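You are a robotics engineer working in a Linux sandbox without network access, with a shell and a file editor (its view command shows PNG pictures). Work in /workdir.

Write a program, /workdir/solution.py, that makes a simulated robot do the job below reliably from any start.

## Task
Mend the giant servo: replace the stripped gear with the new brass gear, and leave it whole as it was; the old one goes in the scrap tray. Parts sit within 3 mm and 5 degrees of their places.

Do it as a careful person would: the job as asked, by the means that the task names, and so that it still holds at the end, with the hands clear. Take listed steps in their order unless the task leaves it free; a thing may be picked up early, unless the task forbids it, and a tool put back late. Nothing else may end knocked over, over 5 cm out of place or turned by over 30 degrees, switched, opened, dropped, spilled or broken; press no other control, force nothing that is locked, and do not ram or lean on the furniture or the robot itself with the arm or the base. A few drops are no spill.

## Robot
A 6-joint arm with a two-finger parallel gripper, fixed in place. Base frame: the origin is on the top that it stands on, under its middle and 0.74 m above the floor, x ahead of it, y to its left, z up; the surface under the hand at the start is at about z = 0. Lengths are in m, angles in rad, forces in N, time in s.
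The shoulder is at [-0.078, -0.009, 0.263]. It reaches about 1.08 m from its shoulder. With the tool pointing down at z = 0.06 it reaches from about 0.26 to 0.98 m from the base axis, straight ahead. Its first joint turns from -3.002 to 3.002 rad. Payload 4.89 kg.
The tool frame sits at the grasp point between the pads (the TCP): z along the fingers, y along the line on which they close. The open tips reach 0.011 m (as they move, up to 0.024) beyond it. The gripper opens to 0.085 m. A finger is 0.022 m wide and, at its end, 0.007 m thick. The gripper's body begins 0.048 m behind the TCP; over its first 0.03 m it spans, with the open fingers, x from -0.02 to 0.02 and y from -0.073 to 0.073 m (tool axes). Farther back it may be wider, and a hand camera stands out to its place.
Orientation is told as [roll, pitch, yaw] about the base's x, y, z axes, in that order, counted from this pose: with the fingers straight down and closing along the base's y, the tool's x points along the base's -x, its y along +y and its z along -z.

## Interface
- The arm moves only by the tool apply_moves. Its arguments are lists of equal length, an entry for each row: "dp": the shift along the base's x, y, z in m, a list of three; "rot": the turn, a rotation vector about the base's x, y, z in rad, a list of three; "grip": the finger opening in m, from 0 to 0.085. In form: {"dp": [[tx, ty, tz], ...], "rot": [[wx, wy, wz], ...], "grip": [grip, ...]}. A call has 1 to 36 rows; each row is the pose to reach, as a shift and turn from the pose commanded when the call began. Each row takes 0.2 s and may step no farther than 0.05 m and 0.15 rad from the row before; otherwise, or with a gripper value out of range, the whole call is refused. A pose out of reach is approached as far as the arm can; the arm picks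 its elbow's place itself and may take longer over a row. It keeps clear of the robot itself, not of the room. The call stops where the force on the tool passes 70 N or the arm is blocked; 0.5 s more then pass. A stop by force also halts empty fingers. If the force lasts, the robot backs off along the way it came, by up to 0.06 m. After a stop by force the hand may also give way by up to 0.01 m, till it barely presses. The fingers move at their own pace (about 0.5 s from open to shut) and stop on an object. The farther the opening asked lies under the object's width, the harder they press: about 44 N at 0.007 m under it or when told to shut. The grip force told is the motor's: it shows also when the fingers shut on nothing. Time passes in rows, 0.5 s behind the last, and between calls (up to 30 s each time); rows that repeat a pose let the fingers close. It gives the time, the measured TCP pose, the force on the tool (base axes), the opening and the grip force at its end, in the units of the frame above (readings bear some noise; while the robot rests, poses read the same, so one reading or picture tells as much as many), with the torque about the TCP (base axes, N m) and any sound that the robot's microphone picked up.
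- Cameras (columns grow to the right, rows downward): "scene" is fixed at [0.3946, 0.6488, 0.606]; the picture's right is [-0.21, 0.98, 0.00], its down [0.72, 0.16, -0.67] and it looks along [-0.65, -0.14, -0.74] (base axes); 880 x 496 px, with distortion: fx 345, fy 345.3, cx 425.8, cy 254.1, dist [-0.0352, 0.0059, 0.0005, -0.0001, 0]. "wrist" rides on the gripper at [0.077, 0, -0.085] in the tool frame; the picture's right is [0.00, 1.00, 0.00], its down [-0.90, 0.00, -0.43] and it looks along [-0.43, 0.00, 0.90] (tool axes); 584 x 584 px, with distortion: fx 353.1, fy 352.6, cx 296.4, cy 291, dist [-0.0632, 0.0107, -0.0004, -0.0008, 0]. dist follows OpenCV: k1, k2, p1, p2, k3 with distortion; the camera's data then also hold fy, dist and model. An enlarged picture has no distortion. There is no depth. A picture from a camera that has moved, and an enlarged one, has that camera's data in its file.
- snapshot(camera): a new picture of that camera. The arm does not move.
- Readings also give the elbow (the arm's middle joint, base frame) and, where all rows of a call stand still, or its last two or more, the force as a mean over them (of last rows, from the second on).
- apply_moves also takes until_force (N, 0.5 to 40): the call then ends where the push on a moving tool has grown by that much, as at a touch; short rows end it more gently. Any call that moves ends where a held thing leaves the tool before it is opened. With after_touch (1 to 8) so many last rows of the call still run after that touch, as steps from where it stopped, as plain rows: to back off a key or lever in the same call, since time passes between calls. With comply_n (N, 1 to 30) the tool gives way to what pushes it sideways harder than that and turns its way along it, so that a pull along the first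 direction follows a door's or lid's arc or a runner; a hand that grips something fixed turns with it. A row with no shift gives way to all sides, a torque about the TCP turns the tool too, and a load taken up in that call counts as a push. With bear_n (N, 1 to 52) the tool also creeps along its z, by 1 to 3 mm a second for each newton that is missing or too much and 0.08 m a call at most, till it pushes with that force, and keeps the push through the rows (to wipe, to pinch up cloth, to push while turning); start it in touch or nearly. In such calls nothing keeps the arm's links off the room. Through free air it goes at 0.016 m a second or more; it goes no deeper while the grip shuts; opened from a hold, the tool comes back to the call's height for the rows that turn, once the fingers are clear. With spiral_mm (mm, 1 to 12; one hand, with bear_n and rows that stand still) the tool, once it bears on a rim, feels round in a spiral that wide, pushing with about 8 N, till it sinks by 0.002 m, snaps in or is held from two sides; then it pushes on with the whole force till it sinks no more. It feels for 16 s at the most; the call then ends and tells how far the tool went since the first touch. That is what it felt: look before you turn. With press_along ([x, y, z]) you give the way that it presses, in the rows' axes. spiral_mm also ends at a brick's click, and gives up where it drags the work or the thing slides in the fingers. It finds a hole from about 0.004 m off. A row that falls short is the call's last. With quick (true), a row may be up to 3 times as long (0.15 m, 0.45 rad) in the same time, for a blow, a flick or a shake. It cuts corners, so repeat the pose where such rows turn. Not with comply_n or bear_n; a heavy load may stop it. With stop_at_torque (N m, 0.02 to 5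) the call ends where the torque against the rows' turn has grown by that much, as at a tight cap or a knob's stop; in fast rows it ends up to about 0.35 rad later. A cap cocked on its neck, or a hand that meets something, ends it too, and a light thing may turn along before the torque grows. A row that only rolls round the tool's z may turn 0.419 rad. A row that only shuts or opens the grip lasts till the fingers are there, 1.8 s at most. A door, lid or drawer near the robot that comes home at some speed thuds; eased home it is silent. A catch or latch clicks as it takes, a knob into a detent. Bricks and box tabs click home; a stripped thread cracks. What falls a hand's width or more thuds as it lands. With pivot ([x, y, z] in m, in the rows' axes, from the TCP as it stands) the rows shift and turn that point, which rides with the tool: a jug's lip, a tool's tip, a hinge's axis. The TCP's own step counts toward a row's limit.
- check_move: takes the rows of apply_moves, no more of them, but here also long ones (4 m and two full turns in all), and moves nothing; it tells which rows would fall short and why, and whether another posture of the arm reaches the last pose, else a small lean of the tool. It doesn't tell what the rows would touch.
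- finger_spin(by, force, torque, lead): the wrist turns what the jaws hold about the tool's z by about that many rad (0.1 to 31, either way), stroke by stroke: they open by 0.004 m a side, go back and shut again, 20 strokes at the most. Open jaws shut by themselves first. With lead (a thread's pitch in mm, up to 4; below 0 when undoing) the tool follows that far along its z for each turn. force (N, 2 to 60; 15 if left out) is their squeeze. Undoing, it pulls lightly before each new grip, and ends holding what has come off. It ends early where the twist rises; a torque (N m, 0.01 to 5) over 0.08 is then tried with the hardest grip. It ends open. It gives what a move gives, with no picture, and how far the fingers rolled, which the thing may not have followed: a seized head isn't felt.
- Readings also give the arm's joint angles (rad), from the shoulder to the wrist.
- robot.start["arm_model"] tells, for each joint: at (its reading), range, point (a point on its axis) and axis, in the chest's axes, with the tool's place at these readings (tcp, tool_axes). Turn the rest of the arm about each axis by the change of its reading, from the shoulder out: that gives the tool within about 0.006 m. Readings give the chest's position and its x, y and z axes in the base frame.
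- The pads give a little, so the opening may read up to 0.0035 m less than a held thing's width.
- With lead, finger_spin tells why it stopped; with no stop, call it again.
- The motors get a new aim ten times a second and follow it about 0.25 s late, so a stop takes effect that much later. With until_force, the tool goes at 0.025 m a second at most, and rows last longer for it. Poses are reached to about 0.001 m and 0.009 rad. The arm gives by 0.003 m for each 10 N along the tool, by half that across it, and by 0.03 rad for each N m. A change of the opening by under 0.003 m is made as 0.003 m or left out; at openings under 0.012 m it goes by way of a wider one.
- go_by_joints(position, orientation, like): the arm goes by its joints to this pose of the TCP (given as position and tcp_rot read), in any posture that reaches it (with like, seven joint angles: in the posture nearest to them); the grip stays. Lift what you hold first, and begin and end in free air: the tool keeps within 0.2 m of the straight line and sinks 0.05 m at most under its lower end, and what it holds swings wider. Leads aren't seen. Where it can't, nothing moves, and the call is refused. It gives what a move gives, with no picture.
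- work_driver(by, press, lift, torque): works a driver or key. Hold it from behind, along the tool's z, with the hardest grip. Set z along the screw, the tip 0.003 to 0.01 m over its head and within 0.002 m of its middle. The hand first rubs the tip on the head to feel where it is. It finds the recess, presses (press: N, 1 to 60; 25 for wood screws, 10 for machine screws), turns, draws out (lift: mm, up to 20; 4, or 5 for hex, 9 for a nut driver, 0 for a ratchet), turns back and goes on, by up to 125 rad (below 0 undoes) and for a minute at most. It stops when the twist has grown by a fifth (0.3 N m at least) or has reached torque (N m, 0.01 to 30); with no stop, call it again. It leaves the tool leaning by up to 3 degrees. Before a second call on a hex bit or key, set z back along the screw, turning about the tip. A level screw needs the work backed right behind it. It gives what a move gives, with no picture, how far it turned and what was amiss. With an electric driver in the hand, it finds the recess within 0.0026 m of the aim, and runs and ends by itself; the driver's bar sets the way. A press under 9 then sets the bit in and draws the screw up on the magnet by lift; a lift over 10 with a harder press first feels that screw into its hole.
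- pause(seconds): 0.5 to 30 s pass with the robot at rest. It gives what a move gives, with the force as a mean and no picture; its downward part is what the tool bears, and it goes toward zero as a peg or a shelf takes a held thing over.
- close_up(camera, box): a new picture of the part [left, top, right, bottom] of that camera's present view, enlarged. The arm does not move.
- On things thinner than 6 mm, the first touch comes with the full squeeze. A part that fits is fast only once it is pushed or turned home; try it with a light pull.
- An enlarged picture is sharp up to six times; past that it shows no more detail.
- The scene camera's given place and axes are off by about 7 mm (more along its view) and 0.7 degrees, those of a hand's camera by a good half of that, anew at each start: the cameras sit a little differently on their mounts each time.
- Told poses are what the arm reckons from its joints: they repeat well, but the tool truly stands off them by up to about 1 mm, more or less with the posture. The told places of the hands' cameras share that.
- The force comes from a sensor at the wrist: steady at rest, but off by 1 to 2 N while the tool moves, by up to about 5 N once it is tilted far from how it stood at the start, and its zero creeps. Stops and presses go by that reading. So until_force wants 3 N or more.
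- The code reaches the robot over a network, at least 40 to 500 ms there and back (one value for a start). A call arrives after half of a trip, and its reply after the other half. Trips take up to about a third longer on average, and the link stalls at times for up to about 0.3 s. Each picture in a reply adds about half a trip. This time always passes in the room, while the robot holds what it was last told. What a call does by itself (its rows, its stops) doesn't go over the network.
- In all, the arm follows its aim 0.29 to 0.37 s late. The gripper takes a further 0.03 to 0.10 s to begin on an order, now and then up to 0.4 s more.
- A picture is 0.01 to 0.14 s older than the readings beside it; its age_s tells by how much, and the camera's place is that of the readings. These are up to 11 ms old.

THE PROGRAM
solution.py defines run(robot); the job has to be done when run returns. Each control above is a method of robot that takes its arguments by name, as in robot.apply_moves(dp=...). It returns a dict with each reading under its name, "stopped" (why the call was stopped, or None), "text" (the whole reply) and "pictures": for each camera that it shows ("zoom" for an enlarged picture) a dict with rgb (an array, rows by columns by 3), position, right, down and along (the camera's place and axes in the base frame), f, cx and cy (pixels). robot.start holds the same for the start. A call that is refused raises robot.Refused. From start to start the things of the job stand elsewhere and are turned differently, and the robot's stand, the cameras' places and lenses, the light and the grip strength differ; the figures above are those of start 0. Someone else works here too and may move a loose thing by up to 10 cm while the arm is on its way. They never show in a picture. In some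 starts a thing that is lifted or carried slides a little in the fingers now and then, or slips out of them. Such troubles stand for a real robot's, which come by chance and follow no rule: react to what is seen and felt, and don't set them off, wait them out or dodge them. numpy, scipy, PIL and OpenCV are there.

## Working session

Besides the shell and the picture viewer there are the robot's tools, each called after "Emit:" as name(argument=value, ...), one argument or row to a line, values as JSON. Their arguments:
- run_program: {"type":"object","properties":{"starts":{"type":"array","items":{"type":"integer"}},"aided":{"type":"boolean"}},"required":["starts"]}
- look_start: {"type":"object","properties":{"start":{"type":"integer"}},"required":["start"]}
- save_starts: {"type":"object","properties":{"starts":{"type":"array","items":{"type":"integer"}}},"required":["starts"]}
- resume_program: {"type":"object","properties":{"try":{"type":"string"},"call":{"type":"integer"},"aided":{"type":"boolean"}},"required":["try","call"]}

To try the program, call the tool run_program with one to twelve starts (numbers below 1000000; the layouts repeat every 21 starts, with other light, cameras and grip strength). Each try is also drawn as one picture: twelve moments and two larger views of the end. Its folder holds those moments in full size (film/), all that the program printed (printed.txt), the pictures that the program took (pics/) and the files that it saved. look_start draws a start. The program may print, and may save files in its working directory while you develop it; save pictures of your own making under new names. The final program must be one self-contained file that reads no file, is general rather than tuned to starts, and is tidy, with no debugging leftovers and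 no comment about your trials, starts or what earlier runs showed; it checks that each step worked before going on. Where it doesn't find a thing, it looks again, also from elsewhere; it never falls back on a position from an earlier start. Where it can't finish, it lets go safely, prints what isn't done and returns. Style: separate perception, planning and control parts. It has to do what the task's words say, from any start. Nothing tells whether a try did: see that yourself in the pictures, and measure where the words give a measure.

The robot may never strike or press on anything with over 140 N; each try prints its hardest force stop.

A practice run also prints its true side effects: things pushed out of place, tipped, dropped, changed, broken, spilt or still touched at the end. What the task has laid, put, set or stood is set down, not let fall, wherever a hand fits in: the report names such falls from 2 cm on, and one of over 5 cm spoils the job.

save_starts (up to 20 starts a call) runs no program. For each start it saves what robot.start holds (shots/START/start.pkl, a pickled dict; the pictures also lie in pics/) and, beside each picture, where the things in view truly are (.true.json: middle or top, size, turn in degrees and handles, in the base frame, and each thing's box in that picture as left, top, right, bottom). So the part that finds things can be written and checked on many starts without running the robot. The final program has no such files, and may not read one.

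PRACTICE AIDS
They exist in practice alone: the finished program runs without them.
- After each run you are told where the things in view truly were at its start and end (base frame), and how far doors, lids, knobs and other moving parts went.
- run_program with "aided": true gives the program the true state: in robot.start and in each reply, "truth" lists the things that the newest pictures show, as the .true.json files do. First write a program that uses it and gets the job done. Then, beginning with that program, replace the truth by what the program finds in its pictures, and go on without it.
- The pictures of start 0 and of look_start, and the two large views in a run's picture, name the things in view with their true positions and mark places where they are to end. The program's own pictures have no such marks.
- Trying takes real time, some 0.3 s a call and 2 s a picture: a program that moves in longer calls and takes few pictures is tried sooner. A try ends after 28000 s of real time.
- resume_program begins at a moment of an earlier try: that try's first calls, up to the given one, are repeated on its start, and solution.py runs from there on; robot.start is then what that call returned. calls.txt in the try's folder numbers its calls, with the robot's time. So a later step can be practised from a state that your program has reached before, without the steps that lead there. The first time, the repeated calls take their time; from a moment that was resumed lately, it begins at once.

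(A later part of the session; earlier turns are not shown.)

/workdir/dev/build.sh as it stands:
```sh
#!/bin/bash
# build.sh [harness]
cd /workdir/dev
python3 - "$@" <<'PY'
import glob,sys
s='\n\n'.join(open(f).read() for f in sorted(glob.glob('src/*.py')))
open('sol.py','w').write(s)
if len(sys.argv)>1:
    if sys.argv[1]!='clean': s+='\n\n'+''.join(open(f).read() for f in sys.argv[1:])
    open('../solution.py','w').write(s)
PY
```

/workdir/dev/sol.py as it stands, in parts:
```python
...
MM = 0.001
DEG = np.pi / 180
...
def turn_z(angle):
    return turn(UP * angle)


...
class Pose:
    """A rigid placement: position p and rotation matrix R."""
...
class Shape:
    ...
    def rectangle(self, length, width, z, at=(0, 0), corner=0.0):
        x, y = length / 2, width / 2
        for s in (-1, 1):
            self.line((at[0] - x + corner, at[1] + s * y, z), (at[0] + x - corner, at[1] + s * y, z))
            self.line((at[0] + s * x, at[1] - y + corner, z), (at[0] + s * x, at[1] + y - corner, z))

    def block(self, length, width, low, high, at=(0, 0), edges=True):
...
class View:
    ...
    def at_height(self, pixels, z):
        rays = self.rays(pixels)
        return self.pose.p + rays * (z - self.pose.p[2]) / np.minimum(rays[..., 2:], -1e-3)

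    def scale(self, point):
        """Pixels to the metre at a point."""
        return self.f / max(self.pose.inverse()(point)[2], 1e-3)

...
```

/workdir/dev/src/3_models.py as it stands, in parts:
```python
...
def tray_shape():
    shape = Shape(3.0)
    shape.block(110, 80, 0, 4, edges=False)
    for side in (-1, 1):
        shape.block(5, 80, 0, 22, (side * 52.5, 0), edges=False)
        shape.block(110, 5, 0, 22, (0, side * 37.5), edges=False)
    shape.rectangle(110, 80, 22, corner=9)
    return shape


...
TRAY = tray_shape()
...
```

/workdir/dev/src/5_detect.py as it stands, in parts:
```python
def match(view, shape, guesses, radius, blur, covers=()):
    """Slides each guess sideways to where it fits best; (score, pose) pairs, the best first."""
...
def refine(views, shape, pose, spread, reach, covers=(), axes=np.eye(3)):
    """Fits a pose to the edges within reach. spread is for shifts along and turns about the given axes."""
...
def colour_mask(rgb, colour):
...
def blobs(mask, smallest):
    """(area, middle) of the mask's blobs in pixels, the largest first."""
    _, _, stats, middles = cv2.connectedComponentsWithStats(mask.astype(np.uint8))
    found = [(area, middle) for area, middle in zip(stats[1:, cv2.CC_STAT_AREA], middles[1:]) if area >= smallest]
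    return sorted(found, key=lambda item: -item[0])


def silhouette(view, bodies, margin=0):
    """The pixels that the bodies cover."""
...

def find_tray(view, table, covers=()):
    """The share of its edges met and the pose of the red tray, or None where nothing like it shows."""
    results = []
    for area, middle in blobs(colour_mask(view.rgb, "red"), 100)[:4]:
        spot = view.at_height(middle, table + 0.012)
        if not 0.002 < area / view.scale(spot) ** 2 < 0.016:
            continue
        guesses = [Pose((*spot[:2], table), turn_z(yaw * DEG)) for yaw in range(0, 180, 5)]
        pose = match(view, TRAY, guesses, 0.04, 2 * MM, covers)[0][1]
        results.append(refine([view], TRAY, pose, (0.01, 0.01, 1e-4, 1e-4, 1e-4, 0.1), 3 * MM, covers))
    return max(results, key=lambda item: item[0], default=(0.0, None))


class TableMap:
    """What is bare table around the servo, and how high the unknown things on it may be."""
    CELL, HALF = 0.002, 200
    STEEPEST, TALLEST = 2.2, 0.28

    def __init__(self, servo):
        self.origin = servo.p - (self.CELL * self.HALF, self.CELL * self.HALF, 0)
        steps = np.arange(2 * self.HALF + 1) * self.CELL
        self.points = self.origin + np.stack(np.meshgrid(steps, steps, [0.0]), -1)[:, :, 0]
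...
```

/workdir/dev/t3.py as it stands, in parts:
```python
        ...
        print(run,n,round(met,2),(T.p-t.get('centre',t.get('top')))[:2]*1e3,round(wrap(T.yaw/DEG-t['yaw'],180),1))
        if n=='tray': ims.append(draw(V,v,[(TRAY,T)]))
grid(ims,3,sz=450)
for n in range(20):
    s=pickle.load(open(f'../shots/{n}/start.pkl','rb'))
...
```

View /workdir/pics/a.png

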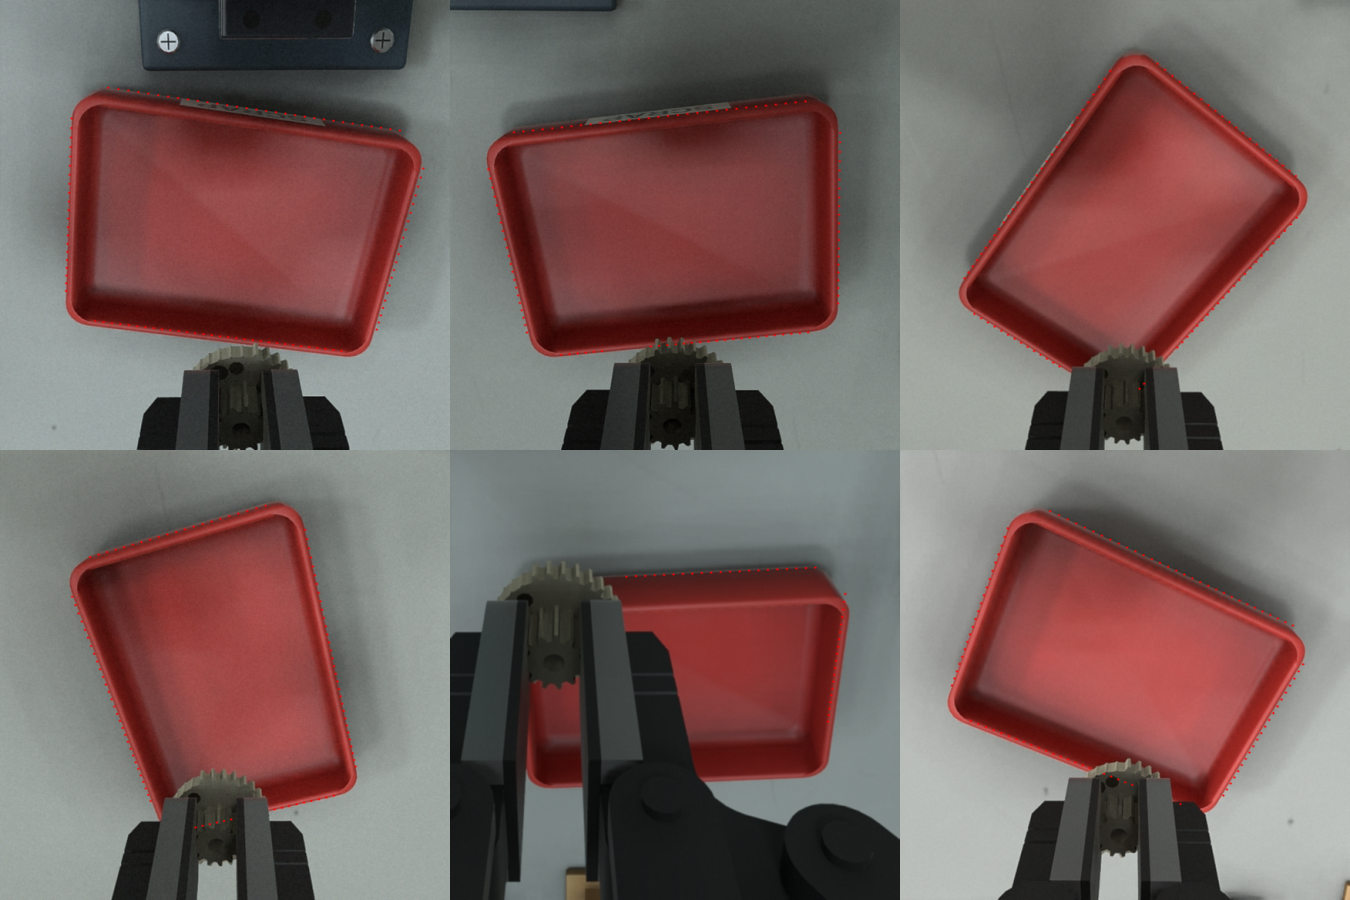

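```bash
cd /workdir/dev; python3 - <<'E'
s=open('src/3_models.py').read()
s=s.replace('''    shape.rectangle(110, 80, 22, corner=9)
''','''    for z in (0.5, 22):
        shape.rectangle(109, 79, z, corner=9)
''').replace('''    shape.block(110, 80, 0, 4, edges=False)''','''    shape.block(109, 79, 0, 4, edges=False)''').replace("shape.block(5, 80, 0, 22, (side * 52.5, 0)","shape.block(4, 79, 0, 22, (side * 52.5, 0)").replace("shape.block(110, 5, 0, 22, (0, side * 37.5)","shape.block(109, 4, 0, 22, (0, side * 37.5)")
open('src/3_models.py','w').write(s)
s=open('src/5_detect.py').read()
old=s[s.index('def find_tray('):s.index('class TableMap')]
new='''def find_tray(view, table, covers=()):
    """How well the red tray fits (0 to 1) and its pose; the pose is None where nothing like it shows."""
    red = colour_mask(view.rgb, "red")
    shows = ~silhouette(view, [*view.covers, *covers])
    results = []
    for area, middle in blobs(red, 100)[:4]:
        spot = view.at_height(middle, table + 0.012)
        if not 0.002 < area / view.scale(spot) ** 2 < 0.016:
            continue
        guesses = [Pose((*spot[:2], table), turn_z(yaw * DEG)) for yaw in range(0, 180, 5)]
        for _, pose in match(view, TRAY, guesses, 0.04, 2 * MM, covers)[:6]:
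            pose = refine([view], TRAY, pose, (0.01, 0.01, 1e-4, 1e-4, 1e-4, 0.1), 4 * MM, covers)[1]
            inside = silhouette(view, [(TRAY, pose)]) & shows
            around = silhouette(view, [(TRAY, pose)], 0.02 * view.scale(spot)) & shows
            whole = max((inside | around & red).sum(), 0.005 * view.scale(spot) ** 2)
            results.append(((inside & red).sum() / whole, pose))
    return max(results, key=lambda item: item[0], default=(0.0, None))


'''
s=s.replace(old,new)
open('src/5_detect.py','w').write(s)
E
./build.sh; sed -i 's/^for n in range(20):/for n in range(0):/' t3.py; sed -i "s/if n=='tray': ims.append(draw(V,v,\[(TRAY,T)\]))/if n=='tray': v.rgb[colour_mask(v.rgb,'red')]*=np.float32([0.3,1,1]); ims.append(draw(V,v,[(TRAY,T)]))/" t3.py; time python3 t3.py
```

```text
008_start5 01_over 0.91 [-2.084 -0.185] -0.9
008_start5 overz 0.92 [-2.277  0.317] -0.7
008_start5 tray 0.96 [-1.442 -0.283] -0.4
008_start1 01_over 0.91 [ 0.883 -1.517] -0.6
008_start1 overz 0.92 [ 1.517 -0.617] -0.3
008_start1 tray 0.96 [2.014 0.066] -0.2
008_start2 01_over 0.93 [-0.368  0.716] 0.1
008_start2 overz 0.95 [-0.19   0.601] -0.3
008_start2 tray 0.96 [-0.037 -0.791] 0.0
008_start6 01_over 0.9 [-0.14   0.053] -0.4
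008_start6 overz 0.93 [0.565 0.258] -0.0
008_start6 tray 0.94 [ 1.154 -0.139] -0.1
008_start9 01_over 0.9 [-0.311  3.299] -0.0
008_start9 overz 0.94 [0.131 2.352] 0.1
008_start9 tray 0.7 [0.355 2.167] 0.1
008_start13 01_over 0.92 [-0.724 -1.19 ] -0.5
008_start13 overz 0.94 [-1.222 -0.502] -0.3
008_start13 tray 0.96 [-0.498 -0.459] -0.2
real	0m8.559s
user	0m8.656s
sys	0m0.108s
```

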